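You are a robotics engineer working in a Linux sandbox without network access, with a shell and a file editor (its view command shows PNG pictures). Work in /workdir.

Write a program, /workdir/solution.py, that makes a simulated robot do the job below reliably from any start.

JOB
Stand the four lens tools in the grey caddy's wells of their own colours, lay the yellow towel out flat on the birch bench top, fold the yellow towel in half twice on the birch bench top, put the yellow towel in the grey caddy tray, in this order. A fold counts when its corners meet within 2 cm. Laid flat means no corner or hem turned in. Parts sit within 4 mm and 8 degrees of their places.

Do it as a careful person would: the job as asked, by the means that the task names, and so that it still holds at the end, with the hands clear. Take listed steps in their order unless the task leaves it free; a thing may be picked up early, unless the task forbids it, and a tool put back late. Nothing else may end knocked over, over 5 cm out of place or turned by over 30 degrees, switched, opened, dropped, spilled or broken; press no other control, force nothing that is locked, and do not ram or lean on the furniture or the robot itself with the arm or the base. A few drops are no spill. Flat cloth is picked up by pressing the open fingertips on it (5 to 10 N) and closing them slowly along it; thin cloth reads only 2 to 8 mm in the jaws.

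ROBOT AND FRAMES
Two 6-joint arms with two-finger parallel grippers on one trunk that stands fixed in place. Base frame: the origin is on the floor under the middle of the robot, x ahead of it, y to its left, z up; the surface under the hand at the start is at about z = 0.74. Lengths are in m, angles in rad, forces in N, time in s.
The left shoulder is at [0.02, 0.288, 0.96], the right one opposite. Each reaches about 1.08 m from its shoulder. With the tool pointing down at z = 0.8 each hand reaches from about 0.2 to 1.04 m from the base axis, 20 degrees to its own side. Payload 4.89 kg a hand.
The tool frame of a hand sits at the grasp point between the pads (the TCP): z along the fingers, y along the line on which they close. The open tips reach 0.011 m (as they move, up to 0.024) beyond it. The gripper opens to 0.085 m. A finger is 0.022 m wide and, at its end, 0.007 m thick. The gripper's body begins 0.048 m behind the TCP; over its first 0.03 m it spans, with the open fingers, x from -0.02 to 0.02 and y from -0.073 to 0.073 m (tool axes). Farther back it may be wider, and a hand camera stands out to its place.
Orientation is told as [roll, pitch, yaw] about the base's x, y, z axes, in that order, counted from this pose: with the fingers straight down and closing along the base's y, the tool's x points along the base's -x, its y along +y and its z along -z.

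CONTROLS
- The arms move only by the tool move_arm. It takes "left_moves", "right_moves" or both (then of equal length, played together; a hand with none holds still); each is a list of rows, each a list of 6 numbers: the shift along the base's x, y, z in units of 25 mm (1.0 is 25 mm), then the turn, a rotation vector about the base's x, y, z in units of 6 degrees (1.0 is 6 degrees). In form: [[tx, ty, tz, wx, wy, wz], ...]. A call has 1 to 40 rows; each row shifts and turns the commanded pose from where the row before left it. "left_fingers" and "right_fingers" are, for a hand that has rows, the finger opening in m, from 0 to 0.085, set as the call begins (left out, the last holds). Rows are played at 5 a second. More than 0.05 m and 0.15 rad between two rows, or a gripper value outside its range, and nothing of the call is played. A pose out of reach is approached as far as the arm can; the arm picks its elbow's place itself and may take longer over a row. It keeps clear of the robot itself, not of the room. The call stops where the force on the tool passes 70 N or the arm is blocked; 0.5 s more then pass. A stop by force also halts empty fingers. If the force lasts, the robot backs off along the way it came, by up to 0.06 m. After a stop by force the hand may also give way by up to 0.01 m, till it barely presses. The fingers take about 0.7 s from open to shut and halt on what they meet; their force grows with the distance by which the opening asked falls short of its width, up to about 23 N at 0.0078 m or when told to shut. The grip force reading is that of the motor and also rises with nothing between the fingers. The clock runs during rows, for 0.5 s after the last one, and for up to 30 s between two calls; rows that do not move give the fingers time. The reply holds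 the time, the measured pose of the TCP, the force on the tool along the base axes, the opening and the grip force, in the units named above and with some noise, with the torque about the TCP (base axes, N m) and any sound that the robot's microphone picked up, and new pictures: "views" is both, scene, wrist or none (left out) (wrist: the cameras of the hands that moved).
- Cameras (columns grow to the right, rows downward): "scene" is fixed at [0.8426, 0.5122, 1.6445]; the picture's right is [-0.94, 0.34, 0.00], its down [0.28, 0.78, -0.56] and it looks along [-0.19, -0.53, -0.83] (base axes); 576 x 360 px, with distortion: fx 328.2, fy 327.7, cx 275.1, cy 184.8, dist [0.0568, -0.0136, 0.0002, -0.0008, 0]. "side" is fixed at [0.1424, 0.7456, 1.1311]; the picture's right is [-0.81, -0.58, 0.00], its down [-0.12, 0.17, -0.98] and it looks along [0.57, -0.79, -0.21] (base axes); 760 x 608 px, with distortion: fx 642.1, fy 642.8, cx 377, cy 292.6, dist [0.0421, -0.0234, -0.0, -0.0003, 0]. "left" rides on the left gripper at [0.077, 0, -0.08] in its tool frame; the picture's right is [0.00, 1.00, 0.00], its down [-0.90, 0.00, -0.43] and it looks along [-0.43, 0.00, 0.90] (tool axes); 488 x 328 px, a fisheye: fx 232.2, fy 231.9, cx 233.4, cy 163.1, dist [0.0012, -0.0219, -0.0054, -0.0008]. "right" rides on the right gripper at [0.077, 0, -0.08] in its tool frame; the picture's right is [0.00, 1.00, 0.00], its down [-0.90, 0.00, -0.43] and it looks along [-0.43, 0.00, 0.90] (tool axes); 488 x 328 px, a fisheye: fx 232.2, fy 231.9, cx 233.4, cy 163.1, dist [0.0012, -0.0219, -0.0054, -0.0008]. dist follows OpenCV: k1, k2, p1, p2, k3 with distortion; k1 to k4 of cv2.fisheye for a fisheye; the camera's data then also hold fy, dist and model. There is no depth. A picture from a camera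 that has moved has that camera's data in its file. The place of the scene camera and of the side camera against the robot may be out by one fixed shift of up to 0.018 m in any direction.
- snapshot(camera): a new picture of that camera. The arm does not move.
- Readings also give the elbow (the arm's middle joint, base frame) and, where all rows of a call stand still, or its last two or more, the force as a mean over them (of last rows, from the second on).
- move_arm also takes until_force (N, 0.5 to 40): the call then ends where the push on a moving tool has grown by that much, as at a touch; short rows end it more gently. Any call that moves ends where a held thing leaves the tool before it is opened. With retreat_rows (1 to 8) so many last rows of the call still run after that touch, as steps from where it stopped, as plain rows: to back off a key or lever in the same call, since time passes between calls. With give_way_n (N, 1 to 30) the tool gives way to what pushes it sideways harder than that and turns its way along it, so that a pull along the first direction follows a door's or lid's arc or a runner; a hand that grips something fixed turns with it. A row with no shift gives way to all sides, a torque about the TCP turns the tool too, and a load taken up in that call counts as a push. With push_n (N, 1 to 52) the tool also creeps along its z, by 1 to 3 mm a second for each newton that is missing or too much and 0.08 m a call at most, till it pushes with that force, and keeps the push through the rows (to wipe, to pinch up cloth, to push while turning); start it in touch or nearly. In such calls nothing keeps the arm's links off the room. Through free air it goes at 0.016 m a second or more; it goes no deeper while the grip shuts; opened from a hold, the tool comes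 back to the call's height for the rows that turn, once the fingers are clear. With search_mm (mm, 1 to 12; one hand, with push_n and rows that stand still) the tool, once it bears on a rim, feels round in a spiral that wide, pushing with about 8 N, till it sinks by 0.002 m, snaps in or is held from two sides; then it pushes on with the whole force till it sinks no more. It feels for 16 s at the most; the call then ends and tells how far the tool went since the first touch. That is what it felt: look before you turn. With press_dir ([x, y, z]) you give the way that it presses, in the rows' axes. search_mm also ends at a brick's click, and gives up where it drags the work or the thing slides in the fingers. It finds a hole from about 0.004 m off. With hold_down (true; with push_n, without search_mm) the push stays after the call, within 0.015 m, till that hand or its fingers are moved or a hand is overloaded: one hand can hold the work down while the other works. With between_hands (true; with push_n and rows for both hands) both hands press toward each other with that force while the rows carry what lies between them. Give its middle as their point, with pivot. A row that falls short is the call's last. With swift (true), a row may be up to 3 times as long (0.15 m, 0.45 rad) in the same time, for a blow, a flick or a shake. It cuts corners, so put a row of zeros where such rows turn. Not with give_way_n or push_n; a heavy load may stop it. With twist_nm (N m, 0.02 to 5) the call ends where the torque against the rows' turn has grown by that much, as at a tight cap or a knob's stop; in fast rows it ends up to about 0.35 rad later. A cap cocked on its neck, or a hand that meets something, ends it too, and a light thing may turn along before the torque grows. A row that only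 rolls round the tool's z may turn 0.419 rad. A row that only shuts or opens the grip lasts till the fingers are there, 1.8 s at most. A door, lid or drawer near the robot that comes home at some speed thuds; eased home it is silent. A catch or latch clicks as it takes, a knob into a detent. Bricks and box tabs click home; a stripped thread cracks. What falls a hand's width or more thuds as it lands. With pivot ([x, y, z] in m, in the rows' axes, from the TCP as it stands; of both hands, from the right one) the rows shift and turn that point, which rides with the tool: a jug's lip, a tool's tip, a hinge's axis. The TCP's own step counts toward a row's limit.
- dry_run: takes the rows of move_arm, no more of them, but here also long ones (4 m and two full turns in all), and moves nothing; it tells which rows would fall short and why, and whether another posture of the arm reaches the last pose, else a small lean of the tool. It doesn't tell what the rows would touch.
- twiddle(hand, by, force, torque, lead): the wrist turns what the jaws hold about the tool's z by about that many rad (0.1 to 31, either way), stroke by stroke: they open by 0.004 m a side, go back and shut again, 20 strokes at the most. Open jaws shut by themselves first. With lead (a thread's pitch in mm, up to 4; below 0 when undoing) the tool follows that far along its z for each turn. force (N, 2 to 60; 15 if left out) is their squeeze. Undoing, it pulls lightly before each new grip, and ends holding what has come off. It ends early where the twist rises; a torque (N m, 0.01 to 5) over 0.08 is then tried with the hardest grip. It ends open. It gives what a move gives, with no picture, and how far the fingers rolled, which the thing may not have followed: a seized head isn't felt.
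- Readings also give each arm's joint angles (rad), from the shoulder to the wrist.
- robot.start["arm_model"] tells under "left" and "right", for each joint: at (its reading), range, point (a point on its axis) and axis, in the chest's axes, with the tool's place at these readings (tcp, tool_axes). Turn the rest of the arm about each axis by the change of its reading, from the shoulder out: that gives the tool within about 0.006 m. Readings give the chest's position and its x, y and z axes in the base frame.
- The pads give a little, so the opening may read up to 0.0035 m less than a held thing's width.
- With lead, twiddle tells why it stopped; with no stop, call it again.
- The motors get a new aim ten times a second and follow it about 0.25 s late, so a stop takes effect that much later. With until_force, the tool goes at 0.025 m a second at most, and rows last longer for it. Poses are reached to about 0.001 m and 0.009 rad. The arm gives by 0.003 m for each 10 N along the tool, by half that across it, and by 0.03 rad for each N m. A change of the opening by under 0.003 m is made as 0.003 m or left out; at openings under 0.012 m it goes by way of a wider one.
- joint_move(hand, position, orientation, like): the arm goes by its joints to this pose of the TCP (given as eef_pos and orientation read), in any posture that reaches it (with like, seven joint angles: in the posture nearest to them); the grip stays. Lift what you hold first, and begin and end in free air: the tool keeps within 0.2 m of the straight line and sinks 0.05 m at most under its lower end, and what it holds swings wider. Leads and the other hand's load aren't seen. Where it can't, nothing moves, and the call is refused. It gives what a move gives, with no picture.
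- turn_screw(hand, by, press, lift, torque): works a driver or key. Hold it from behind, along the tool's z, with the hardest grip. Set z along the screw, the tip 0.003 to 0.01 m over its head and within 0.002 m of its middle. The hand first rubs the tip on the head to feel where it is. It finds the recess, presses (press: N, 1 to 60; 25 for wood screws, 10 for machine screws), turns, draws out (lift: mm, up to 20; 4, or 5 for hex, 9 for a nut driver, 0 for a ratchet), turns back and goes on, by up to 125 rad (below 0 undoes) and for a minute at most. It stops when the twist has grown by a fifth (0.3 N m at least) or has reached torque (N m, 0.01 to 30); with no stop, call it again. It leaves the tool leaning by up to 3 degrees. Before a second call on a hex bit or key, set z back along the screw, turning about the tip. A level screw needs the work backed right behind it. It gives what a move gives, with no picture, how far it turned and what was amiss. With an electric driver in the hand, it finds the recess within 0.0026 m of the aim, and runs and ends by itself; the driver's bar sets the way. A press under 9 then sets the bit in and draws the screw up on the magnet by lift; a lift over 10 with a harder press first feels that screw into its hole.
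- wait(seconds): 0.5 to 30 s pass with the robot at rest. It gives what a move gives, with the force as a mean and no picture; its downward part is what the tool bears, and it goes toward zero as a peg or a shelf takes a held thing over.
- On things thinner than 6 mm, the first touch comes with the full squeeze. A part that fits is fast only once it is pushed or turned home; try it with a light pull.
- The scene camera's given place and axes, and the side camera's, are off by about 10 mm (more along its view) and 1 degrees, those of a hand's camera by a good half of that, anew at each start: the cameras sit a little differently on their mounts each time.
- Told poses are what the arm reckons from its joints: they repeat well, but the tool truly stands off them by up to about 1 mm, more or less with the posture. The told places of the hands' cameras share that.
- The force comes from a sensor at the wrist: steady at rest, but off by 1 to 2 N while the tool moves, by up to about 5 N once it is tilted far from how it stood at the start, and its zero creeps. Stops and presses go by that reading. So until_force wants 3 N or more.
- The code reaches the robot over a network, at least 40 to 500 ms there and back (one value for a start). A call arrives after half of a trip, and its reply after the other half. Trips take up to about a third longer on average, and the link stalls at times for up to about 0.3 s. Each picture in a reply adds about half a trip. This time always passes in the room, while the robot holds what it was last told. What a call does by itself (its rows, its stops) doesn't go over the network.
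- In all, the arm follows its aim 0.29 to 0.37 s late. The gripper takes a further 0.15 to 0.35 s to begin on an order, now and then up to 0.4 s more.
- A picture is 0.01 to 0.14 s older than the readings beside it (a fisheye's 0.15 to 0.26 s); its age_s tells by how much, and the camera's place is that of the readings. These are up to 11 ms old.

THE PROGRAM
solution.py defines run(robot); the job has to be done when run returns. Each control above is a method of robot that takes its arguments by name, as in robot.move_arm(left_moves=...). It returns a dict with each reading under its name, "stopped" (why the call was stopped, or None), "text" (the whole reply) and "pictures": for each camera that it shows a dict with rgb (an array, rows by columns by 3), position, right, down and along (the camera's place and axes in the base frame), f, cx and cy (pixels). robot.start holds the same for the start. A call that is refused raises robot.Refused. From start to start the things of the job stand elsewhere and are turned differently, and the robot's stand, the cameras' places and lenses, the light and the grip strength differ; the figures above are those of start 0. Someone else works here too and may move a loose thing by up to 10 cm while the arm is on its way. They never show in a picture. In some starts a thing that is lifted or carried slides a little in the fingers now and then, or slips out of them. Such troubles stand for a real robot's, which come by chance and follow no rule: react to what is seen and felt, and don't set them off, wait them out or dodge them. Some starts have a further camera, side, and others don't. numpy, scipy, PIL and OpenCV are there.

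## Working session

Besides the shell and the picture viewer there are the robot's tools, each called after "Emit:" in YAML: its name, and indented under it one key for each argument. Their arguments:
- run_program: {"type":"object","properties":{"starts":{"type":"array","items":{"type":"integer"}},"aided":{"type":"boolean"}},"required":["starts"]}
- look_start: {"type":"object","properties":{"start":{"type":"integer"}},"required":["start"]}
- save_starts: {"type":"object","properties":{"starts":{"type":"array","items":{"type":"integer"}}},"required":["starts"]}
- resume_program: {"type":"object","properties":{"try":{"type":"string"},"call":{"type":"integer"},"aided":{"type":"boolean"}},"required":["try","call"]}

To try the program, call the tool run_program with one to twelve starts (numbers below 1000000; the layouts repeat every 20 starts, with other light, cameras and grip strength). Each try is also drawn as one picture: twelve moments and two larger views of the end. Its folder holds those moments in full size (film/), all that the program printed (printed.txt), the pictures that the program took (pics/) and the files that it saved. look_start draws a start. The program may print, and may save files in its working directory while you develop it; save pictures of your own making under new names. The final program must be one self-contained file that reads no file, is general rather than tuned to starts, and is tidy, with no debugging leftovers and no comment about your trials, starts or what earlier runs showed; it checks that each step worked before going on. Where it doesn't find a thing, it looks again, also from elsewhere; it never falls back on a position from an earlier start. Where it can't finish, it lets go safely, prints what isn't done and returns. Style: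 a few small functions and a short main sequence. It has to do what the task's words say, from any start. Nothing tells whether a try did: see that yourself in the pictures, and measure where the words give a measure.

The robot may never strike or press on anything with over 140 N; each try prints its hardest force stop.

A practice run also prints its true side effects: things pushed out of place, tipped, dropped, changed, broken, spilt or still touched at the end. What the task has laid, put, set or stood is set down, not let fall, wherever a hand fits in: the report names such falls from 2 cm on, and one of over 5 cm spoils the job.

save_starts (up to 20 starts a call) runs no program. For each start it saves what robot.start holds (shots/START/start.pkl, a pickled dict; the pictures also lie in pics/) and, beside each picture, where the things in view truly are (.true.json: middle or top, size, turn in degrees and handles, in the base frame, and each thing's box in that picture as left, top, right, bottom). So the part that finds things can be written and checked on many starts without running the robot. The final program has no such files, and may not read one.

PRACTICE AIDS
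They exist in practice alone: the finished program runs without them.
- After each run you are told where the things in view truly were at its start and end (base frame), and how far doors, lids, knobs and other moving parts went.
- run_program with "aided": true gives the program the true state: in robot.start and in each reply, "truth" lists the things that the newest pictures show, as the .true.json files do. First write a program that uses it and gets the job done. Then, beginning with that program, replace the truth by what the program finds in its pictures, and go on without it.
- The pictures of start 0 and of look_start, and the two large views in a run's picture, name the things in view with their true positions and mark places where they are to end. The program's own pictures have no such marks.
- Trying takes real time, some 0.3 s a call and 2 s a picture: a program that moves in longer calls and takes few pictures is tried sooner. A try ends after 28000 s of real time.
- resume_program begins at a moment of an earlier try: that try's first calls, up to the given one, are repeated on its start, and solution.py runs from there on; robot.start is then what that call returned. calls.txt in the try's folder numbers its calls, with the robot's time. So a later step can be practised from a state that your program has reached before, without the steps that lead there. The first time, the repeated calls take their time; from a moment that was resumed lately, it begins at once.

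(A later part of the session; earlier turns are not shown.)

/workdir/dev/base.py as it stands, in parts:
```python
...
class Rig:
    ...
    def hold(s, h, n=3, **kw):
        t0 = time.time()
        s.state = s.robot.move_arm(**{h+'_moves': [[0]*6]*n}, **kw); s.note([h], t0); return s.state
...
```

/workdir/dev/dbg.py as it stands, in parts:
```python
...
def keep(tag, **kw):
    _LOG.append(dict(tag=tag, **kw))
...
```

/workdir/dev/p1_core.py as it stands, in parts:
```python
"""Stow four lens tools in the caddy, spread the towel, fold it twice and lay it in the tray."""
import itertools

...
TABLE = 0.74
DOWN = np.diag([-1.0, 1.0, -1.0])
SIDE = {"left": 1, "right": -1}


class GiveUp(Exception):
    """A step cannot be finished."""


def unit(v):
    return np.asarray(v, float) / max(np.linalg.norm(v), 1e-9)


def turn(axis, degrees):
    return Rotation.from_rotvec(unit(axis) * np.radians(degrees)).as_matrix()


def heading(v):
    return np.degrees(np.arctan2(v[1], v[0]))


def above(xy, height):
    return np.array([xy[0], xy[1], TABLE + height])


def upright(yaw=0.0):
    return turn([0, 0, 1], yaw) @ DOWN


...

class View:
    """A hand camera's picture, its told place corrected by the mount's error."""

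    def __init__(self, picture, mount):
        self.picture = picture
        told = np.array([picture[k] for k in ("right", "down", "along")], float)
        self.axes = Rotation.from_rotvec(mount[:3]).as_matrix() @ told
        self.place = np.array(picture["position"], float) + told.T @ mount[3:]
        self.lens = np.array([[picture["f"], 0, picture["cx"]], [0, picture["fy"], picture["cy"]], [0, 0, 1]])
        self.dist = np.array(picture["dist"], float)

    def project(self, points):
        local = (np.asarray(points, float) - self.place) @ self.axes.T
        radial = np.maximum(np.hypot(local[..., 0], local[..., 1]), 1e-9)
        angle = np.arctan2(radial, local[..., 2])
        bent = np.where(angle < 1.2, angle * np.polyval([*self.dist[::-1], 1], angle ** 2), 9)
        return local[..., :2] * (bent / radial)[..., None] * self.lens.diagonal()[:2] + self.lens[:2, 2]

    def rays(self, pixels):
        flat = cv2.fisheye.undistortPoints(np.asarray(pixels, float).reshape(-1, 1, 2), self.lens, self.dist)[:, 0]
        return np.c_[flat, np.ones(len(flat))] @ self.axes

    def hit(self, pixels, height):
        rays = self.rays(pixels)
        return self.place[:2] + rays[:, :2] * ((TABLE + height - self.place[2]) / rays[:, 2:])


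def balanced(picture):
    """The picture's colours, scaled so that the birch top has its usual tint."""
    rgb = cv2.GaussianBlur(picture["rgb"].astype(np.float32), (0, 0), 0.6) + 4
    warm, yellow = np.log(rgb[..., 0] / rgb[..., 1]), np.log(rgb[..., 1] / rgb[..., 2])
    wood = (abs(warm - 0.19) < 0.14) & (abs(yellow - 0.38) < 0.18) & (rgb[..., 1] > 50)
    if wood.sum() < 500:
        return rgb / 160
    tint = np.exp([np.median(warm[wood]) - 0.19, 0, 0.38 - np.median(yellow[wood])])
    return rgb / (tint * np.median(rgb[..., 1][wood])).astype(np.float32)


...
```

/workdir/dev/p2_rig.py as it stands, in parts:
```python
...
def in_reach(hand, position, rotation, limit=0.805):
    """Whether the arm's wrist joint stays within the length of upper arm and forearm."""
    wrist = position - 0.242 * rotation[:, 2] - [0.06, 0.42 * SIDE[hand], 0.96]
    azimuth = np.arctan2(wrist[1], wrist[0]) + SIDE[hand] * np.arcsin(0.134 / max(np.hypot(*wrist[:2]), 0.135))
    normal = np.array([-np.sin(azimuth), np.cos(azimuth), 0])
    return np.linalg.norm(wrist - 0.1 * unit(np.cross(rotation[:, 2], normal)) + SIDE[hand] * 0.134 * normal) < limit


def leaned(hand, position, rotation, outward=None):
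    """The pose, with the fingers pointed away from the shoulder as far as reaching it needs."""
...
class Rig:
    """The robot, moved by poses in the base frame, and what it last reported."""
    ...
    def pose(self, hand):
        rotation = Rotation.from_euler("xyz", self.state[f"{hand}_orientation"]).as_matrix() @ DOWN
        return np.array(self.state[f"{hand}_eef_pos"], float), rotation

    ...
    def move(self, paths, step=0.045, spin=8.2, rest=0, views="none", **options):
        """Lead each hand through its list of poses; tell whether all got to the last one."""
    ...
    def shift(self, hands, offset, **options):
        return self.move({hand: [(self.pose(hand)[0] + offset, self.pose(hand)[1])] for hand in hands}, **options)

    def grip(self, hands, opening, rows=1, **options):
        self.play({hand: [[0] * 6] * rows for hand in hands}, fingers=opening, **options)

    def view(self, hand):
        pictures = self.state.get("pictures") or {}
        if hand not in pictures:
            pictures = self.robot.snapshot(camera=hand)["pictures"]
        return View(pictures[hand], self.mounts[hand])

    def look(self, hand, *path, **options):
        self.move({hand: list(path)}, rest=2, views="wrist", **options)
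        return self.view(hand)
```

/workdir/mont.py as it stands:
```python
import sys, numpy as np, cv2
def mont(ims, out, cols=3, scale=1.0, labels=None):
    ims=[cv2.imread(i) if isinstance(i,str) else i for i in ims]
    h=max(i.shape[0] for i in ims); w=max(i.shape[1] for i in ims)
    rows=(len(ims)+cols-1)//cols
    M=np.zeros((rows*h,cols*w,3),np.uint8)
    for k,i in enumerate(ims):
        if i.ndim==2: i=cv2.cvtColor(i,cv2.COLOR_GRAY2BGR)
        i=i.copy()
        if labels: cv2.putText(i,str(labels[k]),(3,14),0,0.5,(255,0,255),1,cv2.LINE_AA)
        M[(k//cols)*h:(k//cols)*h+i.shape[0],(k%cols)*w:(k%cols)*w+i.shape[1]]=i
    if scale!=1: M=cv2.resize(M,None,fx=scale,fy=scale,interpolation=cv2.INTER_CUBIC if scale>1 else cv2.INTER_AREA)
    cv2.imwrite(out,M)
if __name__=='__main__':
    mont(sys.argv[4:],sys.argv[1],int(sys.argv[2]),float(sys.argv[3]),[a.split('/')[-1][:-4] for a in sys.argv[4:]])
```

View /tmp/a.png

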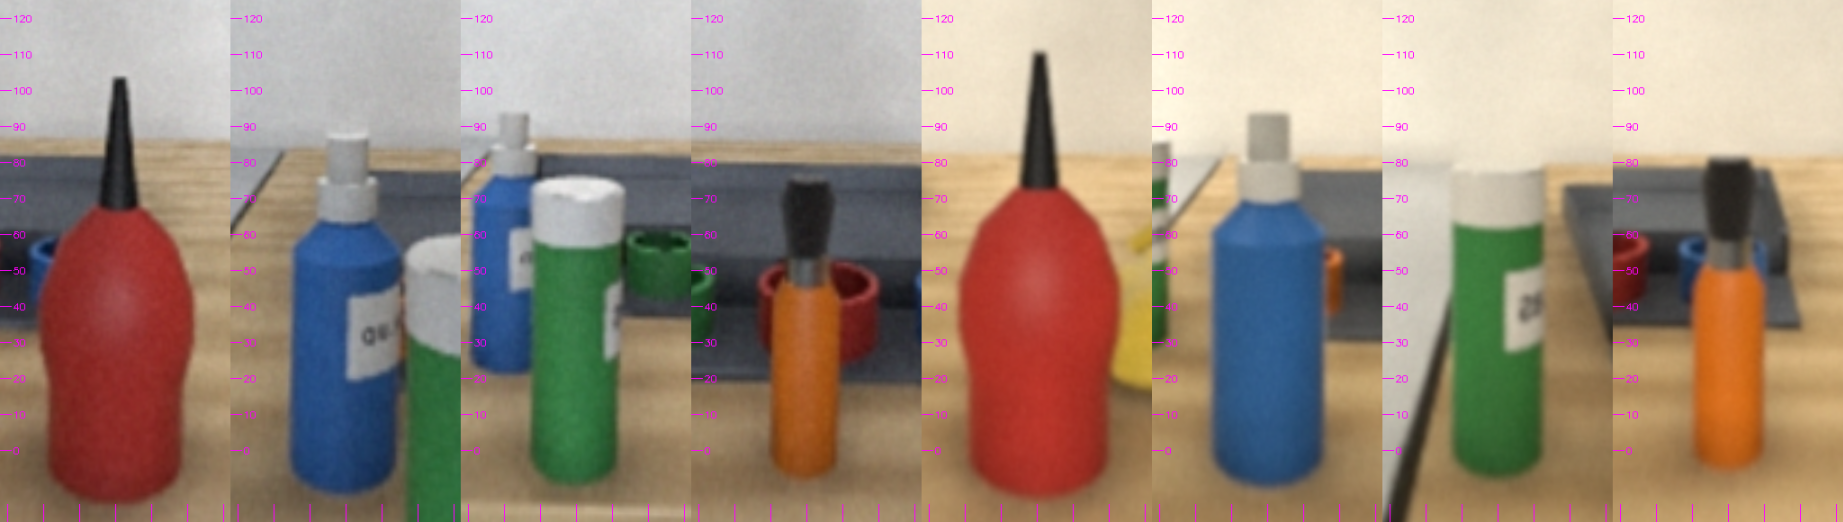

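```bash
cd /workdir/dev && python3 - <<'E'
s=open('p1_core.py').read()
s=s[:s.index('def balanced(picture)')]
s=s.replace('''        self.picture = picture
''','''        self.picture, self.rgb = picture, balanced(picture["rgb"])
''')
s=s.replace('''class View:''','''def balanced(rgb):
    """The picture's colours, scaled so that the birch top has its usual tint and a green of 1."""
    rgb = cv2.GaussianBlur(rgb.astype(np.float32), (0, 0), 0.6) + 4
    warm, yellow = np.log(rgb[..., 0] / rgb[..., 1]), np.log(rgb[..., 1] / rgb[..., 2])
    wood = (abs(warm - 0.19) < 0.14) & (abs(yellow - 0.38) < 0.18) & (rgb[..., 1] > 50)
    if wood.sum() < 500:
        return rgb / 160
    tint = np.exp([np.median(warm[wood]) - 0.19, 0, 0.38 - np.median(yellow[wood])])
    return rgb / (tint * np.median(rgb[..., 1][wood])).astype(np.float32)


def colour_mask(rgb, colour):
    r, g, b = rgb[..., 0], rgb[..., 1], rgb[..., 2]
    tests = {
        "red": lambda: (r > 1.7 * g) & (g - b < 0.25 * (r - b)) & (r - g > 0.1),
        "orange": lambda: (r > 1.5 * g) & (g - b > 0.27 * (r - b)) & (r > 2.7 * b) & (r - g > 0.15),
        "green": lambda: (g > 1.2 * r) & (g > 1.2 * b) & (g - r > 0.05),
        "blue": lambda: (b > 1.5 * r) & (b > 1.2 * g) & (b - r > 0.1),
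        "yellow": lambda: (g > 1.9 * b) & (r > g) & (r < 1.4 * g) & (g > 0.15),
        "teal": lambda: (g > 1.5 * r) & (b < 1.2 * g) & (g < 1.2 * b) & (g - r > 0.06),
        "wood": lambda: (r > 1.08 * g) & (r < 1.4 * g) & (g > 1.25 * b) & (g < 1.9 * b) & (g > 0.3),
    }
    return tests[colour]().astype(np.uint8)


def sample(image, pixels):
    flat = np.asarray(pixels, np.float32).reshape(-1, pixels.shape[-2], 2)
    values = cv2.remap(image, flat, None, cv2.INTER_LINEAR)
    return values.reshape(pixels.shape[:-1] + image.shape[2:])


class View:''')
s+='''    def blobs(self, colour, height):
        """Where patches of a colour would lie if they were at this height."""
        _, _, stats, centres = cv2.connectedComponentsWithStats(colour_mask(self.rgb, colour))
        centres = centres[1:][stats[1:, 4] >= 20]
        return [xy for xy in (self.hit(centres, height) if len(centres) else [])
                if np.linalg.norm(xy - self.place[:2]) < 1.6 * (self.place[2] - TABLE)]


def silhouette(view, profile, xy):
    """Points on the outline of an upright round thing, and the outward direction at each in the picture."""
    profile = np.array(profile) / 1000
    heights = np.linspace(profile[0, 0], profile[-1, 0], 30)
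    radii = np.interp(heights, *profile.T)
    angles = np.linspace(0, 2 * np.pi, 96, endpoint=False)
    outward = np.tile(np.c_[np.cos(angles), np.sin(angles), 0 * angles], (len(heights), 1))
    points = above(xy, 0) + outward * np.repeat(radii, 96)[:, None] + np.outer(np.repeat(heights, 96), [0, 0, 1])
    rays = points - view.place
    passing = view.place[:2] + rays[:, None, :2] * ((TABLE + heights - view.place[2]) / rays[:, 2:])[..., None]
    free = np.flatnonzero((np.linalg.norm(passing - xy, axis=2) - radii).min(axis=1) > -0.00003)
    free = free[np.unique(np.round(view.project(points[free]) / 2), axis=0, return_index=True)[1]]
    normals = view.project(points[free] + 0.001 * outward[free]) - view.project(points[free])
    return points[free], normals / (np.linalg.norm(normals, axis=1, keepdims=True) + 1e-9)


def slide(view, image, profile, xy, span, step, gap, merit):
    """Slide an outline over the bench to where the image differs most between its inside and outside."""
    points, normals = silhouette(view, profile, xy)
    steps = np.arange(-span, span + step / 2, step)
    shifts = np.array([(x, y, 0) for x in steps for y in steps])
    pixels = view.project(points + shifts[:, None])
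    scores = merit(sample(image, pixels - gap * normals) - sample(image, pixels + gap * normals)).mean(axis=1)
    return xy + shifts[scores.argmax(), :2], float(scores.max())


def locate(view, colour, profile, xy, span, coloured=None):
    """A round thing's place near xy, and the share of its coloured outline that shows."""
    mask = cv2.GaussianBlur(colour_mask(view.rgb, colour).astype(np.float32), (0, 0), 0.6)
    xy, share = slide(view, mask, coloured or profile, xy, span, 0.0012, 2.0, lambda d: d)
    image = np.sqrt(view.rgb)
    image -= 0.7 * image.mean(axis=2, keepdims=True)
    for span, step in ((0.003, 0.0005), (0.0006, 0.00015)):
        xy, _ = slide(view, image, profile, xy, span, step, 1.0, lambda d: np.linalg.norm(d, axis=-1) ** 0.5)
    return xy, share
'''
open('p1_core.py','w').write(s)
E
cat > c5.py <<'E'
import sys; sys.path.insert(0,'..')
from mont import *
import pickle
from p1_core import *
SP={'orange':(14.5,-0.088),'green':(17.5,-0.0365),'red':(25,0.0235),'blue':(20.5,0.0835)}
PROF={'red':[(0,20),(20,20),(40,23),(55,20.5),(66,15),(75,7),(77,5),(112,2)],'blue':[(0,16),(62,16),(72,9),(82,9),(83,6),(95,6)],'green':[(0,13),(65,13),(66,13.5),(80,13.5)],'orange':[(0,10),(48,10),(53,6),(60,5.5),(75,7.5),(82,6.5)]}
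NC={'red':6,'blue':3,'green':2,'orange':3}
for H in (23,25,27):
 for s,cad in ((7,(0.8172,-0.35)),(8,(0.8172,-0.15)),(13,(0.7675,-0.2))):
    L=[e['st'] for e in pickle.load(open(f'../runs/004_start{s}/log.pkl','rb'))]
    W=np.array([[cad[0]-0.114,cad[1]+y] for r,y in SP.values()])
    for hand,idx in (('right',range(13)),):
        pics=[L[k]['pictures'][hand] for k in idx]; mount=np.zeros(6)
        for it in range(2):
            obs=[]
            for i,p in enumerate(pics):
                v=View(p,mount)
                for j,(c,(r,_)) in enumerate(SP.items()):
                    if (v.place[2]-TABLE)*1.3<np.linalg.norm(v.place[:2]-W[j]): continue
                    xy,sc=locate(v,c,[(3,r),(H,r)],W[j],0.02 if it==0 else 0.004)
                    if sc>0.7: obs.append((i,j,v.project(above(xy,0.016)),sc))
            def res(x):
                vs=[View(dict(p,rgb=p['rgb'][:2,:2]),x[:6]) for p in pics]; w=x[6:].reshape(4,2) if hand=='right' else W
                return np.r_[np.concatenate([vs[i].project(above(w[j],0.016))-px for i,j,px,_ in obs]),x[:3]/0.01*0.3,x[3:6]/0.005*0.3]
            r=least_squares(res,np.r_[mount,W.ravel()] if hand=='right' else mount,loss='cauchy',f_scale=0.5,x_scale=0.01)
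            mount=r.x[:6]
            if hand=='right': W=r.x[6:].reshape(4,2)
        print(H,s,hand,len(obs),'rot',np.degrees(mount[:3]).round(2),'mm',(mount[3:]*1e3).round(1),'res',np.median(abs(r.fun[:-6])).round(2),abs(r.fun[:-6]).max().round(2),'score',np.percentile([o[3] for o in obs],[10,50]).round(2))
        if hand=='right': print('   ',((W-cad)*1e3).round(1).tolist()); M=mount
    T={}
    for st in L:
        for t in st['truth']: T[t['name']]=t
    o=[]
    for k,n in enumerate(('red blower', 'blue spray bottle', 'green swab tube', 'orange brush')):
        c=np.array(T[n]['centre'][:2]); col=n.split()[0]
        xy,sc=locate(View(L[5+2*k]['pictures']['right'],M),col,PROF[col],c,0.015,PROF[col][:NC[col]])
        o.append((col,((xy-c)*1e3).round(1).tolist(),round(sc,2)))
    print('   ',o)
E
time python3 c5.py
```

```text
23 7 right 31 rot [-0.61  0.13 -0.73] mm [  1.1   2.5 -13.9] res 0.19 1.07 score [0.83 0.92]
    [[-113.0, -86.6], [-112.9, -34.8], [-112.9, 25.4], [-113.1, 85.3]]
    [('red', [-1.5, 1.1], 0.83), ('blue', [-0.9, 1.6], 0.51), ('green', [-0.9, 1.1], 0.4), ('orange', [-1.4, 0.6], 0.68)]
23 8 right 30 rot [-0.48 -0.58  0.3 ] mm [ 5.7  0.7 -0.5] res 0.13 1.22 score [0.85 0.93]
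    [[-113.7, -88.8], [-113.7, -36.9], [-113.8, 23.1], [-114.1, 83.3]]
    [('red', [-2.3, -0.8], 0.81), ('blue', [-2.2, -1.3], 0.44), ('green', [-2.8, -0.6], 0.33), ('orange', [-4.0, -0.6], 0.74)]
23 13 right 23 rot [ 0.88 -0.54  0.24] mm [ 4.  -6.2 12.4] res 0.19 1.3 score [0.74 0.92]
    [[-112.2, -87.7], [856.3, -114.3], [-112.3, 24.3], [-112.5, 84.4]]
    [('red', [-0.8, 0.9], 0.75), ('blue', [0.0, -0.2], 0.49), ('green', [-0.3, 0.2], 0.35), ('orange', [-0.8, 0.1], 0.7)]
25 7 right 31 rot [-0.74  0.19 -0.71] mm [  1.4   3.6 -15.3] res 0.14 0.93 score [0.82 0.91]
    [[-113.0, -86.7], [-113.0, -34.8], [-112.9, 25.4], [-113.0, 85.4]]
    [('red', [-0.8, 1.3], 0.89), ('blue', [0.2, 1.6], 0.56), ('green', [-0.0, 1.1], 0.43), ('orange', [-0.3, 0.6], 0.7)]
25 8 right 30 rot [-0.6  -0.48  0.34] mm [ 6.1  1.7 -1.5] res 0.12 1.11 score [0.8  0.93]
    [[-113.7, -88.9], [-113.8, -36.9], [-113.8, 23.1], [-114.1, 83.1]]
    [('red', [-1.6, -0.6], 0.87), ('blue', [-1.5, -1.1], 0.46), ('green', [-2.0, -0.6], 0.35), ('orange', [-3.6, -0.6], 0.71)]
25 13 right 27 rot [ 0.82 -0.43  0.24] mm [ 4.5 -5.5 11.5] res 0.11 1.14 score [0.79 0.93]
    [[-112.3, -87.7], [-112.4, -35.9], [-112.3, 24.3], [-112.5, 84.4]]
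    [('red', [-0.3, 1.1], 0.81), ('blue', [0.6, -0.1], 0.5), ('green', [0.3, 0.2], 0.35), ('orange', [-0.1, 0.3], 0.72)]
27 7 right 21 rot [-0.76  0.19 -0.68] mm [  1.3   4.3 -17.2] res 0.14 0.87 score [0.79 0.95]
    [[-748.7, 229.8], [-113.0, -34.8], [-112.8, 25.3], [-113.1, 85.6]]
    [('red', [-0.5, 1.3], 0.9), ('blue', [0.8, 1.5], 0.55), ('green', [0.6, 1.1], 0.37), ('orange', [0.2, 0.7], 0.72)]
27 8 right 28 rot [-0.66 -0.5   0.33] mm [ 6.   2.5 -2.9] res 0.1 0.8 score [0.76 0.94]
    [[-113.8, -88.8], [-113.8, -36.9], [-113.8, 23.1], [-114.1, 83.4]]
    [('red', [-1.0, -0.8], 0.87), ('blue', [-0.7, -1.3], 0.48), ('green', [-1.2, -0.7], 0.35), ('orange', [-2.9, -0.6], 0.73)]
27 13 right 24 rot [ 0.84 -0.45  0.2 ] mm [ 4.4 -5.1 10.3] res 0.13 0.86 score [0.8  0.93]
    [[-112.3, -88.0], [-112.4, -35.8], [-112.3, 24.3], [-112.5, 84.3]]
    [('red', [0.2, 0.9], 0.82), ('blue', [1.2, -0.2], 0.56), ('green', [0.7, 0.2], 0.33), ('orange', [0.4, 0.1], 0.72)]
real	0m37.769s
user	0m34.134s
sys	0m0.639s
```

```bash
cd /workdir/dev && python3 - <<'E'
s=open('p1_core.py').read()
s=s.replace('''        self.picture, self.rgb = picture, balanced(picture["rgb"])
''','''        self.picture = picture
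''')
s=s.replace('''    def project(self, points):''','''    @functools.cached_property
    def rgb(self):
        return balanced(self.picture["rgb"])

    def project(self, points):''')
s=s.replace('import itertools','import collections\nimport functools\nimport itertools')
s=s.replace('''SIDE = {"left": 1, "right": -1}
''','''SIDE = {"left": 1, "right": -1}
BOTH = ("left", "right")
TRAVEL = 0.16  # height of the TCP at which the fingers pass over everything on the bench

# Profiles are (height, radius) in mm, the first `coloured` points of them in the tool's colour.
Tool = collections.namedtuple("Tool", "name profile coloured grip_height grip_width well_offset well_radius")
TOOLS = {
    "orange": Tool("orange brush", [(0, 10), (48, 10), (53, 6), (60, 5.5), (75, 7.5), (82, 6.5)],
                   3, 0.055, 0.020, -0.088, 14.5),
    "green": Tool("green swab tube", [(0, 13), (65, 13), (66, 13.5), (80, 13.5)], 2, 0.062, 0.027, -0.0362, 17.5),
    "blue": Tool("blue spray bottle", [(0, 16), (62, 16), (72, 9), (82, 9), (83, 6), (95, 6)],
                 3, 0.060, 0.032, 0.084, 20.5),
    "red": Tool("red blower", [(0, 20), (20, 20), (40, 23), (55, 20.5), (66, 15), (75, 7), (77, 5), (112, 2)],
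                6, 0.067, 0.046, 0.024, 25),
}
WELL_FLOOR, WELL_RIM = 0.003, 0.0265
TRAY_OFFSET = 0.142  # from the row of wells to the middle of the tray
TOWEL = 0.30
''')
open('p1_core.py','w').write(s)
E
cat > p3_tools.py <<'E'


# ---------------------------------------------------------------- caddy

def well_place(caddy, colour):
    """The caddy is (x, y, angle): the middle of its row of wells and the direction toward its tray."""
    return caddy[:2] + TOOLS[colour].well_offset * np.array([-np.sin(caddy[2]), np.cos(caddy[2])])


def see_well(view, colour, xy, span):
    radius = TOOLS[colour].well_radius
    return locate(view, colour, [(1000 * WELL_FLOOR, radius), (1000 * WELL_RIM, radius)], xy, span)


def match_caddy(view):
    """The caddy's pose from at least three coloured patches spaced like its wells."""
    blobs = {colour: view.blobs(colour, 0.018) for colour in TOOLS}
    best, best_score = None, 2.0
    for a, b in itertools.combinations(TOOLS, 2):
        apart = TOOLS[b].well_offset - TOOLS[a].well_offset
        for p, q in itertools.product(blobs[a], blobs[b]):
            if abs(np.linalg.norm(q - p) / abs(apart) - 1) < 0.15:
                along = unit((q - p) / apart)
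                caddy = np.r_[p - TOOLS[a].well_offset * along, np.arctan2(-along[0], along[1])]
                misses = [min([np.linalg.norm(xy - well_place(caddy, c)) for xy in blobs[c]] + [1]) for c in TOOLS]
                score = sum(max(0, 1 - miss / 0.015) for miss in misses)
                if score > best_score:
                    best, best_score = caddy, score
    return best


def find_caddy(rig):
    for xy in ((0.68, -0.25), (0.78, -0.3), (0.6, -0.1), (0.6, -0.45), (0.75, -0.05), (0.5, -0.25)):
        caddy = match_caddy(rig.look("right", leaned("right", above(xy, 0.24), upright())))
        if caddy is not None:
            return caddy
    raise GiveUp("the caddy was not found")


def calibrate(rig, hand, caddy, stations):
    """Fit the hand camera's mount to views of the wells; the right hand also fits the caddy's pose."""
    pictures = [rig.look(hand, leaned(hand, above(caddy[:2] + offset, height), upright(yaw))).picture
                for offset, height, yaw in stations]

    def misfit(x):
        views = [View(picture, x[:6]) for picture in pictures]
        errors = [views[i].project(above(well_place(x[6:], colour), 0.016)) - pixel for i, colour, pixel in seen]
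        return np.r_[np.ravel(errors), 20 * x[:3], 30 * x[3:6], (1 if hand == "right" else 1000) * (x[6:] - caddy)]

    fit = np.r_[rig.mounts[hand], caddy]
    for span in (0.028, 0.004):
        seen = []
        for (i, picture), colour in itertools.product(enumerate(pictures), TOOLS):
            view = View(picture, fit[:6])
            xy, share = see_well(view, colour, well_place(fit[6:], colour), span)
            if share > 0.7:
                seen.append((i, colour, view.project(above(xy, 0.016))))
        fit = least_squares(misfit, fit, loss="soft_l1" if span > 0.01 else "cauchy", f_scale=0.5, x_scale=0.01).x
    dbg("calibrated", hand, len(seen), fit, np.median(abs(misfit(fit)[:-9])), abs(misfit(fit)[:-9]).max())  #D
    rig.mounts[hand] = fit[:6]
    return fit[6:]


def survey(rig):
    caddy = find_caddy(rig)
    caddy = calibrate(rig, "right", caddy, [((0.06, 0), 0.14, 0), ((0, 0.02), 0.16, -70), ((0.05, 0), 0.25, 0),
                                            ((0, -0.02), 0.16, 80)])
    rig.move({"right": [(above(caddy[:2] + [-0.1, -0.2], 0.25), upright())]})
    calibrate(rig, "left", caddy, [((0.06, 0.14), 0.22, 0), ((0.02, 0.1), 0.15, -45), ((0.02, 0.08), 0.16, -100)])
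    park(rig, "left")
    return caddy


def park(rig, hand):
    here, rotation = rig.pose(hand)
    path = [leaned(hand, above(here, TRAVEL), rotation)] if here[2] < TABLE + TRAVEL - 0.01 else []
    rig.move({hand: path + [(above([0.5, 0.48 * SIDE[hand]], 0.27), upright())]})


# ---------------------------------------------------------------- lens tools

def hand_points(opening):
    """Points on the fingers, the gripper's body and the camera, in the tool frame."""
    half = opening / 2
    boxes = [((-0.011, 0.011), (half, half + 0.009), (0.0, 0.024)), ((-0.011, 0.011), (half, half + 0.015), (-0.02, 0.0)),
             ((-0.018, 0.018), (half, half + 0.032), (-0.05, -0.02)), ((-0.02, 0.02), (0, 0.068), (-0.078, -0.048)),
             ((-0.055, 0.1), (0, 0.02), (-0.1, -0.072)), ((-0.04, 0.04), (0, 0.045), (-0.12, -0.078))]
    points = np.vstack([list(itertools.product(*[np.linspace(a, b, int((b - a) / 0.008) + 2) for a, b in box]))
                        for box in boxes])
    return np.vstack([points, points * [1, -1, 1]])


def clearance(points, places):
    """The least distance from any of the points to the tools standing at these places."""
    least = 0.1
    for colour, xy in places.items():
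        profile = np.array(TOOLS[colour].profile) / 1000 + [WELL_FLOOR, 0]
        heights = points[:, 2] - TABLE
        aside = np.linalg.norm(points[:, :2] - xy, axis=1) - np.interp(heights, *profile.T)
        least = min(least, np.hypot(np.maximum(aside, 0), np.maximum(heights - profile[-1, 0], 0)).min())
    return least


def free_yaw(hand, position, opening, others, liked):
    """The turn of the hand, near the one liked, that keeps it clear of the other tools on its way down."""
    points = hand_points(opening)
    return max(range(-105, 121, 15), key=lambda yaw: min(
        clearance(points @ upright(yaw).T + position, others), 0.012) - 0.00002 * abs(yaw - liked))


def see_tool(view, colour, xy, span):
    tool = TOOLS[colour]
    return locate(view, colour, tool.profile, xy, span, tool.profile[:tool.coloured])


def spot_tool(view, colour, caddy):
    """The best sighting of a tool anywhere but at its well: (place, share of its outline seen)."""
    well = view.hit(view.project(above(well_place(caddy, colour), 0.016)), 0.035)[0]
    sightings = [see_tool(view, colour, xy, 0.022) for xy in view.blobs(colour, 0.035) if np.linalg.norm(xy - well) > 0.02]
    sightings = [s for s in sightings if np.linalg.norm(s[0] - well_place(caddy, colour)) > 0.025]
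    return max(sightings, key=lambda s: s[1], default=(None, 0))


def find_tools(rig, caddy, colours):
    best = {colour: (None, 0.25) for colour in colours}
    for i, offset in enumerate(((-0.1, -0.08), (-0.1, 0.12), (-0.1, 0.3), (0.08, 0.2), (0.08, -0.05), (-0.05, -0.2))):
        view = rig.look("right", leaned("right", above(caddy[:2] + offset, 0.2), upright()))
        for colour in colours:
            best[colour] = max(best[colour], spot_tool(view, colour, caddy), key=lambda s: s[1])
        if i > 0 and all(xy is not None for xy, _ in best.values()):
            break
    dbg("tools", best)  #D
    return {colour: xy for colour, (xy, _) in best.items() if xy is not None}


def pick_tool(rig, colour, places, caddy):
    """Take the tool from above; tell whether it is in the hand."""
    tool, others = TOOLS[colour], {c: xy for c, xy in places.items() if c != colour}
    opening = tool.grip_width + 0.016
    yaw = free_yaw("right", above(places[colour], tool.grip_height), opening, others, 0)
    view = rig.look("right", (above(places[colour], TRAVEL - 0.015), upright(yaw)), fingers=opening)
    xy, share = see_tool(view, colour, places[colour], 0.012)
    dbg("pick", colour, yaw, xy, xy - places[colour], share)  #D
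    if share < 0.2:
        return False
    places[colour] = xy
    view = rig.look("right", (above(xy, tool.grip_height + 0.03), upright(yaw)), step=0.02)
    dbg("   low", *see_tool(view, colour, xy, 0.006))  #D
    if not rig.move({"right": [(above(xy, tool.grip_height), upright(yaw))]}, step=0.005, until_force=6, views="wrist"):
        rig.shift(["right"], [0, 0, 0.09])
        return False
    rig.grip(["right"], 0.0, views="wrist")
    if abs(rig.width("right") - tool.grip_width) > 0.008:
        rig.grip(["right"], opening)
        rig.shift(["right"], [0, 0, 0.09])
        return False
    return True


def carry_height(colour, start, goal, others):
    """The least height of the tool's foot at which tool and hand pass the other tools."""
    tool = TOOLS[colour]
    ring = [(r / 1000 * np.cos(a), r / 1000 * np.sin(a), tool.grip_height - z / 1000)
            for z, r in tool.profile for a in np.arange(0, 6.28, 0.4)]
    points = np.vstack([hand_points(tool.grip_width), ring])
    for height in np.arange(0.036, 0.14, 0.012):
        if all(clearance(points @ upright(yaw).T + above(xy, height + tool.grip_height), others) > 0.006
               for *xy, yaw in np.linspace(start, goal, 25)):
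            break
    return height


def place_tool(rig, colour, places, caddy):
    tool, others = TOOLS[colour], {c: xy for c, xy in places.items() if c != colour}
    here, rotation = rig.pose("right")
    well, held_yaw = well_place(caddy, colour), heading(-rotation[:, 0])
    opening = tool.grip_width + 0.012
    yaw = free_yaw("right", above(well, tool.grip_height + WELL_FLOOR), opening, others, held_yaw)
    height = tool.grip_height + carry_height(colour, [*here[:2], held_yaw], [*well, yaw], others)
    dbg("place", colour, yaw, height - tool.grip_height)  #D
    rig.look("right", (above(here, height), rotation), (above(well, height), upright(yaw)),
             (above(well, tool.grip_height + 0.036), upright(yaw)), step=0.03)
    rig.move({"right": [(above(well, tool.grip_height + 0.033), upright(yaw))]})
    rig.move({"right": [(above(well, tool.grip_height - 0.002), upright(yaw))]}, step=0.004, until_force=4, views="wrist")
    rig.grip(["right"], opening)
    view = rig.look("right", (above(well, TRAVEL - 0.015), upright(yaw)))
    xy, share = see_tool(view, colour, well, 0.006)
    dbg("   placed", xy - well, share)  #D
    places[colour] = well
    return True


def stow_tools(rig, caddy):
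    places = find_tools(rig, caddy, list(TOOLS))
    for colour in TOOLS:
        for _ in range(3):
            if colour in places and pick_tool(rig, colour, places, caddy) and place_tool(rig, colour, places, caddy):
                break
            places.update(find_tools(rig, caddy, [colour]))
    park(rig, "right")
    return places
E
cat > p4_cloth.py <<'E'


# ---------------------------------------------------------------- seeing the towel

def bench_grid(cell):
    return np.stack(np.meshgrid(np.arange(0.3, 1.3, cell), np.arange(-0.6, 0.9, cell), indexing="ij"), axis=-1)


def overview(rig, xy):
    """A picture from the left hand, high enough to show the whole towel round xy above the fingertips."""
    return rig.look("left", leaned("left", above(xy + np.array([-0.045, 0]), 0.33), turn([0, 1, 0], 9) @ upright()),
                    fingers=0.085)


def work_spot(rig, caddy):
    """The middle of the bare patch of bench beside the caddy, nearest the robot, that takes the spread towel."""
    grid = bench_grid(0.005)
    free = np.zeros(grid.shape[:2], np.uint8)
    for offset in ((0.06, 0.4), (0.06, 0.28)):
        view = overview(rig, caddy[:2] + offset)
        mask = colour_mask(view.rgb, "wood") | colour_mask(view.rgb, "yellow")
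        free |= sample(mask, view.project(np.dstack([grid, np.full(free.shape, TABLE)])))
    free = cv2.morphologyEx(free, cv2.MORPH_CLOSE, np.ones((5, 5)))
    for width in (79, 73, 67):
        spots = grid[cv2.erode(free, np.ones((71, width)), borderValue=0) > 0]
        if len(spots):
            spots = spots[spots[:, 0] < spots[:, 0].min() + 0.012]
            return spots.mean(axis=0)
    raise GiveUp("no room on the bench to spread the towel")


def towel_outline(view, height=0.003):
    """The towel's outline on the bench: points 2 mm apart, anticlockwise, or None."""
    rgb = cv2.resize(view.rgb, None, fx=3, fy=3, interpolation=cv2.INTER_LINEAR)
    mask = cv2.morphologyEx(colour_mask(rgb, "yellow"), cv2.MORPH_CLOSE, np.ones((5, 5)))
    contour = max(cv2.findContours(mask, cv2.RETR_EXTERNAL, cv2.CHAIN_APPROX_NONE)[0], key=cv2.contourArea, default=[])
    if len(contour) < 200:
        return None
    points = view.hit((contour[::3, 0] - 1) / 3, height)
    if cv2.contourArea(points.astype(np.float32), True) < 0:
        points = points[::-1]
    points = np.vstack([points, points[:1]])
    length = np.r_[0, np.cumsum(np.linalg.norm(np.diff(points, axis=0), axis=1))]
    return np.column_stack([np.interp(np.arange(0, length[-1], 0.002), length, p) for p in points.T])


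def area(outline):
    return cv2.contourArea(outline.astype(np.float32))


def depth(outline, points):
    """How far inside the outline each point lies."""
    shape = (1000 * outline).astype(np.float32)
    return np.array([cv2.pointPolygonTest(shape, (1000 * x, 1000 * y), True) for x, y in np.asarray(points).tolist()]) / 1000


def vertices(outline):
    """The outline's outward corners as (point, inner angle in degrees)."""
    ahead, behind = np.roll(outline, -16, axis=0) - outline, np.roll(outline, 16, axis=0) - outline
    angles = (heading(behind.T) - heading(ahead.T)) % 360
    sharpest = np.min([np.roll(angles, k) for k in range(-12, 13)], axis=0)
    return [(outline[i], angles[i]) for i in np.flatnonzero((angles == sharpest) & (angles < 150))]


# ---------------------------------------------------------------- handling the towel

PINCH = 0.032  # opening with which the fingertips are pressed on the cloth


def pinch_spot(outline, vertex, yaw):
    """The place nearest a vertex at which both fingertips stand on the cloth."""
    origin = vertex - 0.12
    mask = cv2.fillPoly(np.zeros((120, 120), np.uint8), [np.round((outline - origin) / 0.002).astype(np.int32)], 1)
    feet = np.zeros((41, 41), np.uint8)
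    for x, y in itertools.product((-0.008, 0, 0.008), (-PINCH / 2 - 0.007, 0, PINCH / 2 + 0.007)):
        column, row = np.round((upright(yaw) @ [x, y, 0])[:2] / 0.002).astype(int) + 20
        feet[row, column] = 1
    spots = np.argwhere(cv2.erode(mask, feet, borderValue=0))[:, ::-1] * 0.002 + origin
    return min(spots, key=lambda xy: np.linalg.norm(xy - vertex), default=vertex + 1)


def plan_pinch(hand, outline, vertex, yaws, obstacles):
    """The cheapest reachable, unobstructed pinch at a vertex, as (cost, place, yaw)."""
    plans = [(1.0, None, None)]
    for yaw, cost in yaws:
        xy = pinch_spot(outline, vertex, yaw)
        if (in_reach(hand, above(xy, 0.05), upright(yaw))
                and clearance(hand_points(PINCH) @ upright(yaw).T + above(xy, 0.025), obstacles) > 0.008):
            plans.append((cost + np.linalg.norm(xy - vertex), xy, yaw))
    return min(plans, key=lambda plan: plan[0])


def pinch(rig, plans):
    """Press the open fingertips on the cloth and close them; tell whether every hand has hold."""
    hands = list(plans)
    rig.move({h: [leaned(h, above(xy, 0.13), upright(yaw)), (above(xy, 0.06), upright(yaw))] for h, (xy, yaw) in plans.items()},
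             fingers=PINCH)
    rig.move({h: [(above(xy, 0.031), upright(yaw))] for h, (xy, yaw) in plans.items()}, step=0.015, views="wrist")
    rig.grip(hands, None, rows=3, push_n=7)
    rig.grip(hands, 0.0, rows=3, push_n=7, views="wrist")
    rig.shift(hands, [0, 0, 0.03], step=0.015)
    return all(rig.width(hand) > 0.0005 for hand in hands)


def let_go(rig, hands):
    rig.grip(hands, 0.05)
    rig.move({h: [leaned(h, above(rig.pose(h)[0], 0.13), rig.pose(h)[1])] for h in hands})


def wrap(degrees, middle=0):
    return (degrees - middle + 180) % 360 - 180 + middle


def shake_out(rig, outline, spot, obstacles, tried):
    """Hang the towel from one of its tips and lay it down lengthwise."""
    options = []
    for vertex, angle in vertices(outline):
        cost, xy, yaw = plan_pinch("left", outline, vertex, [(y, 0.00005 * abs(y)) for y in range(-105, 76, 15)], obstacles)
        cost += 0.0005 * max(angle, 85) - 0.4 * np.linalg.norm(vertex - outline.mean(axis=0))
        cost += 0.05 * sum(np.linalg.norm(vertex - t) < 0.03 for t in tried)
        if xy is not None:
            options.append((cost, vertex, xy, yaw))
    _, vertex, xy, yaw = min(options, key=lambda option: option[0])
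    tried.append(vertex)
    dbg("shake_out", vertex, xy, yaw); keep("plan", outline=outline, plans={"left": (xy, yaw)})  #D
    if pinch(rig, {"left": (xy, yaw)}):
        start, end = spot + [-0.11, -0.14], spot + [0.1, 0.15]
        rig.move({"left": [leaned("left", above(p, h), upright(yaw)) for p, h in (((xy + start) / 2, 0.25), (start, 0.47))]}, rest=2)
        rig.move({"left": [leaned("left", above(p, h), upright(yaw)) for p, h in ((start + 0.01, 0.39), (end, 0.05))]}, step=0.035)
    let_go(rig, ["left"])


def choose_pair(outline, obstacles):
    """The two vertices most like the ends of one hem, with a pinch for each hand."""
    options = []
    for (p, angle_p), (q, angle_q) in itertools.permutations(vertices(outline), 2):
        length, along = np.linalg.norm(p - q), heading(p - q)
        if not 0.17 < length < 0.37 or not -15 < wrap(along, 90) < 195:
            continue
        aside = (outline - q) @ unit([q[1] - p[1], p[0] - q[0]])
        cost = abs(length - TOWEL) + 0.6 * min(aside.max(), -aside.min()) + 0.0015 * (abs(angle_p - 90) + abs(angle_q - 90))
        plans = {}
        for hand, vertex, outward in (("left", p, wrap(along, 90) - 180), ("right", q, wrap(along, 90))):
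            yaws = [(wrap(outward + d + flip), 0.0004 * abs(d) + 0.0001 * flip) for d in range(-60, 61, 15) for flip in (0, 180)]
            extra, *plans[hand] = plan_pinch(hand, outline, vertex, [y for y in yaws if -150 < y[0] * SIDE[hand] < 110], obstacles)
            cost += extra
        options.append((cost, plans))
    return min(options, key=lambda option: option[0], default=(1, None))


def drape(rig, plans, spot):
    """Lift the towel by two points, draw it taut between them and lay it down away from the robot."""
    if pinch(rig, plans):
        chord = plans["left"][0] - plans["right"][0]
        middle, half = (plans["left"][0] + plans["right"][0]) / 2, np.linalg.norm(chord) / 2 - 0.012
        yaws = {h: 90.0 * np.sign(wrap(plans[h][1] - heading(chord) + 90)) for h in BOTH}
        along, near = wrap(heading(chord), 90), spot + [-0.14, 0]

        def poses(stations):
            return {h: [leaned(h, above(xy + SIDE[h] * half * (turn([0, 0, 1], a) @ [1, 0, 0])[:2], height),
                               upright(yaws[h] + a - 90), [1, 0]) for xy, height, a in stations] for h in BOTH}

        rig.move(poses([((middle + near) / 2, 0.2, (along + 90) / 2), (near, 0.38, 90)]), views="both")
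        rig.move({h: [(rig.pose(h)[0] + [0, SIDE[h] * (0.21 - half), 0], rig.pose(h)[1])] for h in BOTH},
                 step=0.005, until_force=3, views="both")
        half = (rig.pose("left")[0][1] - rig.pose("right")[0][1]) / 2 - 0.004
        rig.move(poses([(near + [0.01, 0], 0.31, 90), (spot + [0.13, 0], 0.05, 90), (spot + [0.15, 0], 0.035, 90)]),
                 step=0.03, views="both")
    let_go(rig, BOTH)
    park(rig, "right")


def spread_towel(rig, spot, obstacles):
    tried = []
    for _ in range(ROUNDS):
        outline = towel_outline(overview(rig, spot))
        cover = area(outline) / TOWEL ** 2
        cost, plans = choose_pair(outline, obstacles)
        dbg("ROUND cover %.2f cost %.3f" % (cover, cost), [(np.round(v, 3).tolist(), int(a)) for v, a in vertices(outline)])  #D
        if cover > 0.96:
            return outline
        if cover < 0.38 or cost > 0.5:
            shake_out(rig, outline, spot, obstacles, tried)
        else:
            keep("plan", outline=outline, plans=plans)  #D
            drape(rig, plans, spot)
    keep("plan", outline=towel_outline(overview(rig, spot)), plans={})  #D
E
cat > e4.py <<'E'


ROUNDS = 4
def run(robot):
    rig = Rig(robot)
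    caddy = survey(rig)
    places = stow_tools(rig, caddy)
    keep("mounts", mounts=rig.mounts, caddy=caddy)
    spot = work_spot(rig, caddy)
    dbg("spot", spot, spot - caddy[:2])
    spread_towel(rig, spot, places)
E
cat p1_core.py p2_rig.py p3_tools.py p4_cloth.py e4.py dbg.py > ../solution.py
cat > t1.py <<'E'
import pickle, numpy as np, time
src=''.join(open(f).read() for f in 'p1_core.py p2_rig.py p3_tools.py p4_cloth.py'.split())
dbg=print; keep=lambda *a,**k:None
exec(src)
for s in range(20):
    st=pickle.load(open(f'../shots/{s}/start.pkl','rb')); t=time.time()
    v=View(st['pictures']['right'],np.zeros(6)); c=match_caddy(v)
    print(s,None if c is None else c.round(3),[(k,None if r[0] is None else r[0].round(3).tolist(),round(r[1],2)) for k in TOOLS for r in [spot_tool(v,k,c)]] if c is not None else '',round(time.time()-t,1))
for s in (0,5):
    st=pickle.load(open(f'../runs/003_start{s}/log.pkl','rb'))[-1]; t=time.time()
    o=towel_outline(View(st['pictures']['left'],np.zeros(6))); print(area(o)/.09,vertices(o),choose_pair(o,{}),time.time()-t)
E
python3 t1.py
```

```text
0 [ 0.652 -0.3    0.001] [('orange', [0.573, -0.287], 0.66), ('green', None, 0), ('blue', [0.575, -0.461], 0.46), ('red', [0.556, -0.19], 0.91)] 0.2
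1 [ 0.7   -0.249  0.008] [('orange', [0.638, -0.254], 0.72), ('green', [0.621, -0.37], 0.31), ('blue', [0.623, -0.302], 0.45), ('red', [0.618, -0.122], 0.86)] 0.3
2 [ 0.61  -0.197 -0.011] [('orange', [0.503, -0.15], 0.75), ('green', [0.521, -0.103], 0.41), ('blue', [0.585, -0.373], 0.62), ('red', [0.521, -0.241], 0.97)] 0.2
3 [ 0.659 -0.148  0.002] [('orange', [0.579, -0.094], 0.77), ('green', [0.594, -0.263], 0.22), ('blue', [0.57, -0.192], 0.46), ('red', [0.589, -0.016], 0.81)] 0.2
4 [ 0.658 -0.302  0.003] [('orange', [0.595, -0.274], 0.77), ('green', [0.554, -0.417], 0.34), ('blue', [0.559, -0.336], 0.47), ('red', [0.57, -0.169], 0.86)] 0.2
5 [ 0.604 -0.35   0.01 ] [('orange', [0.542, -0.306], 0.72), ('green', [0.528, -0.423], 0.33), ('blue', [0.497, -0.36], 0.64), ('red', [0.514, -0.237], 0.89)] 0.2
6 [ 0.596 -0.297 -0.002] [('orange', [0.532, -0.316], 0.67), ('green', [0.483, -0.416], 0.34), ('blue', [0.487, -0.366], 0.54), ('red', [0.517, -0.202], 0.81)] 0.2
7 [ 0.699 -0.349  0.011] [('orange', [0.637, -0.333], 0.73), ('green', [0.58, -0.426], 0.39), ('blue', [0.64, -0.45], 0.49), ('red', [0.593, -0.253], 0.68)] 0.3
8 [ 0.706 -0.161  0.001] [('orange', [0.6, -0.095], 0.77), ('green', None, 0), ('blue', [0.623, -0.179], 0.45), ('red', [0.584, 0.132], 0.84)] 0.2
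9 [ 0.755 -0.204 -0.006] [('orange', [0.649, -0.097], 0.65), ('green', [0.645, -0.295], 0.13), ('blue', [0.631, -0.167], 0.52), ('red', [0.638, -0.05], 0.77)] 0.2
10 [ 0.61  -0.147 -0.007] [('orange', [0.527, -0.112], 0.7), ('green', [0.584, -0.3], 0.36), ('blue', [0.488, -0.058], 0.46), ('red', [0.516, -0.24], 0.98)] 0.3
11 [ 0.665 -0.252  0.002] [('orange', [0.585, -0.214], 0.77), ('green', [0.568, -0.371], 0.49), ('blue', [0.576, -0.275], 0.53), ('red', [0.56, -0.12], 0.89)] 0.3
12 [ 0.704 -0.206 -0.009] [('orange', [0.623, -0.154], 0.71), ('green', None, 0), ('blue', [0.634, -0.346], 0.58), ('red', [0.601, -0.075], 0.92)] 0.2
13 [ 0.652 -0.207 -0.009] [('orange', [0.543, -0.113], 0.6), ('green', [0.622, -0.37], 0.19), ('blue', [0.55, -0.323], 0.46), ('red', [0.541, 0.036], 0.9)] 0.2
14 [ 0.704 -0.295  0.001] [('orange', [0.619, -0.239], 0.71), ('green', [0.639, -0.414], 0.31), ('blue', [0.63, -0.33], 0.53), ('red', [0.589, -0.143], 0.81)] 0.2
15 [ 0.653 -0.15   0.003] [('orange', [0.59, -0.157], 0.66), ('green', [0.549, -0.253], 0.3), ('blue', [0.543, 0.064], 0.56), ('red', [0.567, -0.061], 0.74)] 0.3
16 [ 0.648 -0.295 -0.005] [('orange', [0.569, -0.274], 0.57), ('green', [0.551, -0.418], 0.28), ('blue', [0.524, -0.279], 0.49), ('red', [0.559, -0.183], 0.81)] 0.4
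17 [ 0.701 -0.205  0.018] [('orange', [0.633, -0.17], 0.65), ('green', [0.606, -0.311], 0.15), ('blue', [0.614, -0.247], 0.72), ('red', [0.62, -0.103], 0.85)] 0.5
18 [ 0.547 -0.206 -0.014] [('orange', [0.466, -0.169], 0.68), ('green', None, 0), ('blue', [0.433, -0.23], 0.49), ('red', [0.452, -0.08], 0.81)] 0.3
19 [ 0.654 -0.144  0.009] [('orange', [0.593, -0.106], 0.71), ('green', [0.59, -0.255], 0.28), ('blue', [0.587, -0.142], 0.42), ('red', [0.561, -0.021], 0.79)] 0.6
0.49984707128195494 [(array([ 0.59688857, -0.06531895]), np.float64(101.31739178990443)), (array([0.79619984, 0.00671319]), np.float64(137.98267415291804)), (array([0.88971499, 0.22434134]), np.float64(31.690752316997703)), (array([0.80112393, 0.19455468]), np.float64(51.6057135858498)), (array([0.72916254, 0.19699567]), np.float64(126.71379601194351)), (array([0.60039329, 0.06200676]), np.float64(136.50287431947035))] (np.float64(0.15920459802379597), {'left': [array([0.74316254, 0.17899567]), np.float64(-116.75984262074388)], 'right': [array([ 0.61688857, -0.04931895]), np.float64(63.24015737925612)]}) 2.6760268211364746
0.5104137815444525 [(array([ 0.56701524, -0.11644566]), np.float64(93.97814262765513)), (array([ 0.61730743, -0.11052589]), np.float64(147.32170472118017)), (array([ 0.74366986, -0.05995028]), np.float64(135.15657853610003)), (array([0.84185831, 0.1980441 ]), np.float64(84.97906152924286)), (array([0.56379261, 0.03572981]), np.float64(125.6828465877767))] (np.float64(0.14364958017903692), {'left': [array([0.82985831, 0.1700441 ]), np.float64(-149.72676304872542)], 'right': [array([0.58179261, 0.01772981]), np.float64(30.273236951274583)]}) 1.7555794715881348
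```

```bash
cd /workdir/dev && sed -i 's/^def hand_points(opening):/@functools.cache\ndef hand_points(opening):/' p3_tools.py && cat p1_core.py p2_rig.py p3_tools.py p4_cloth.py e4.py dbg.py > ../solution.py
```

```text
(no output)
```

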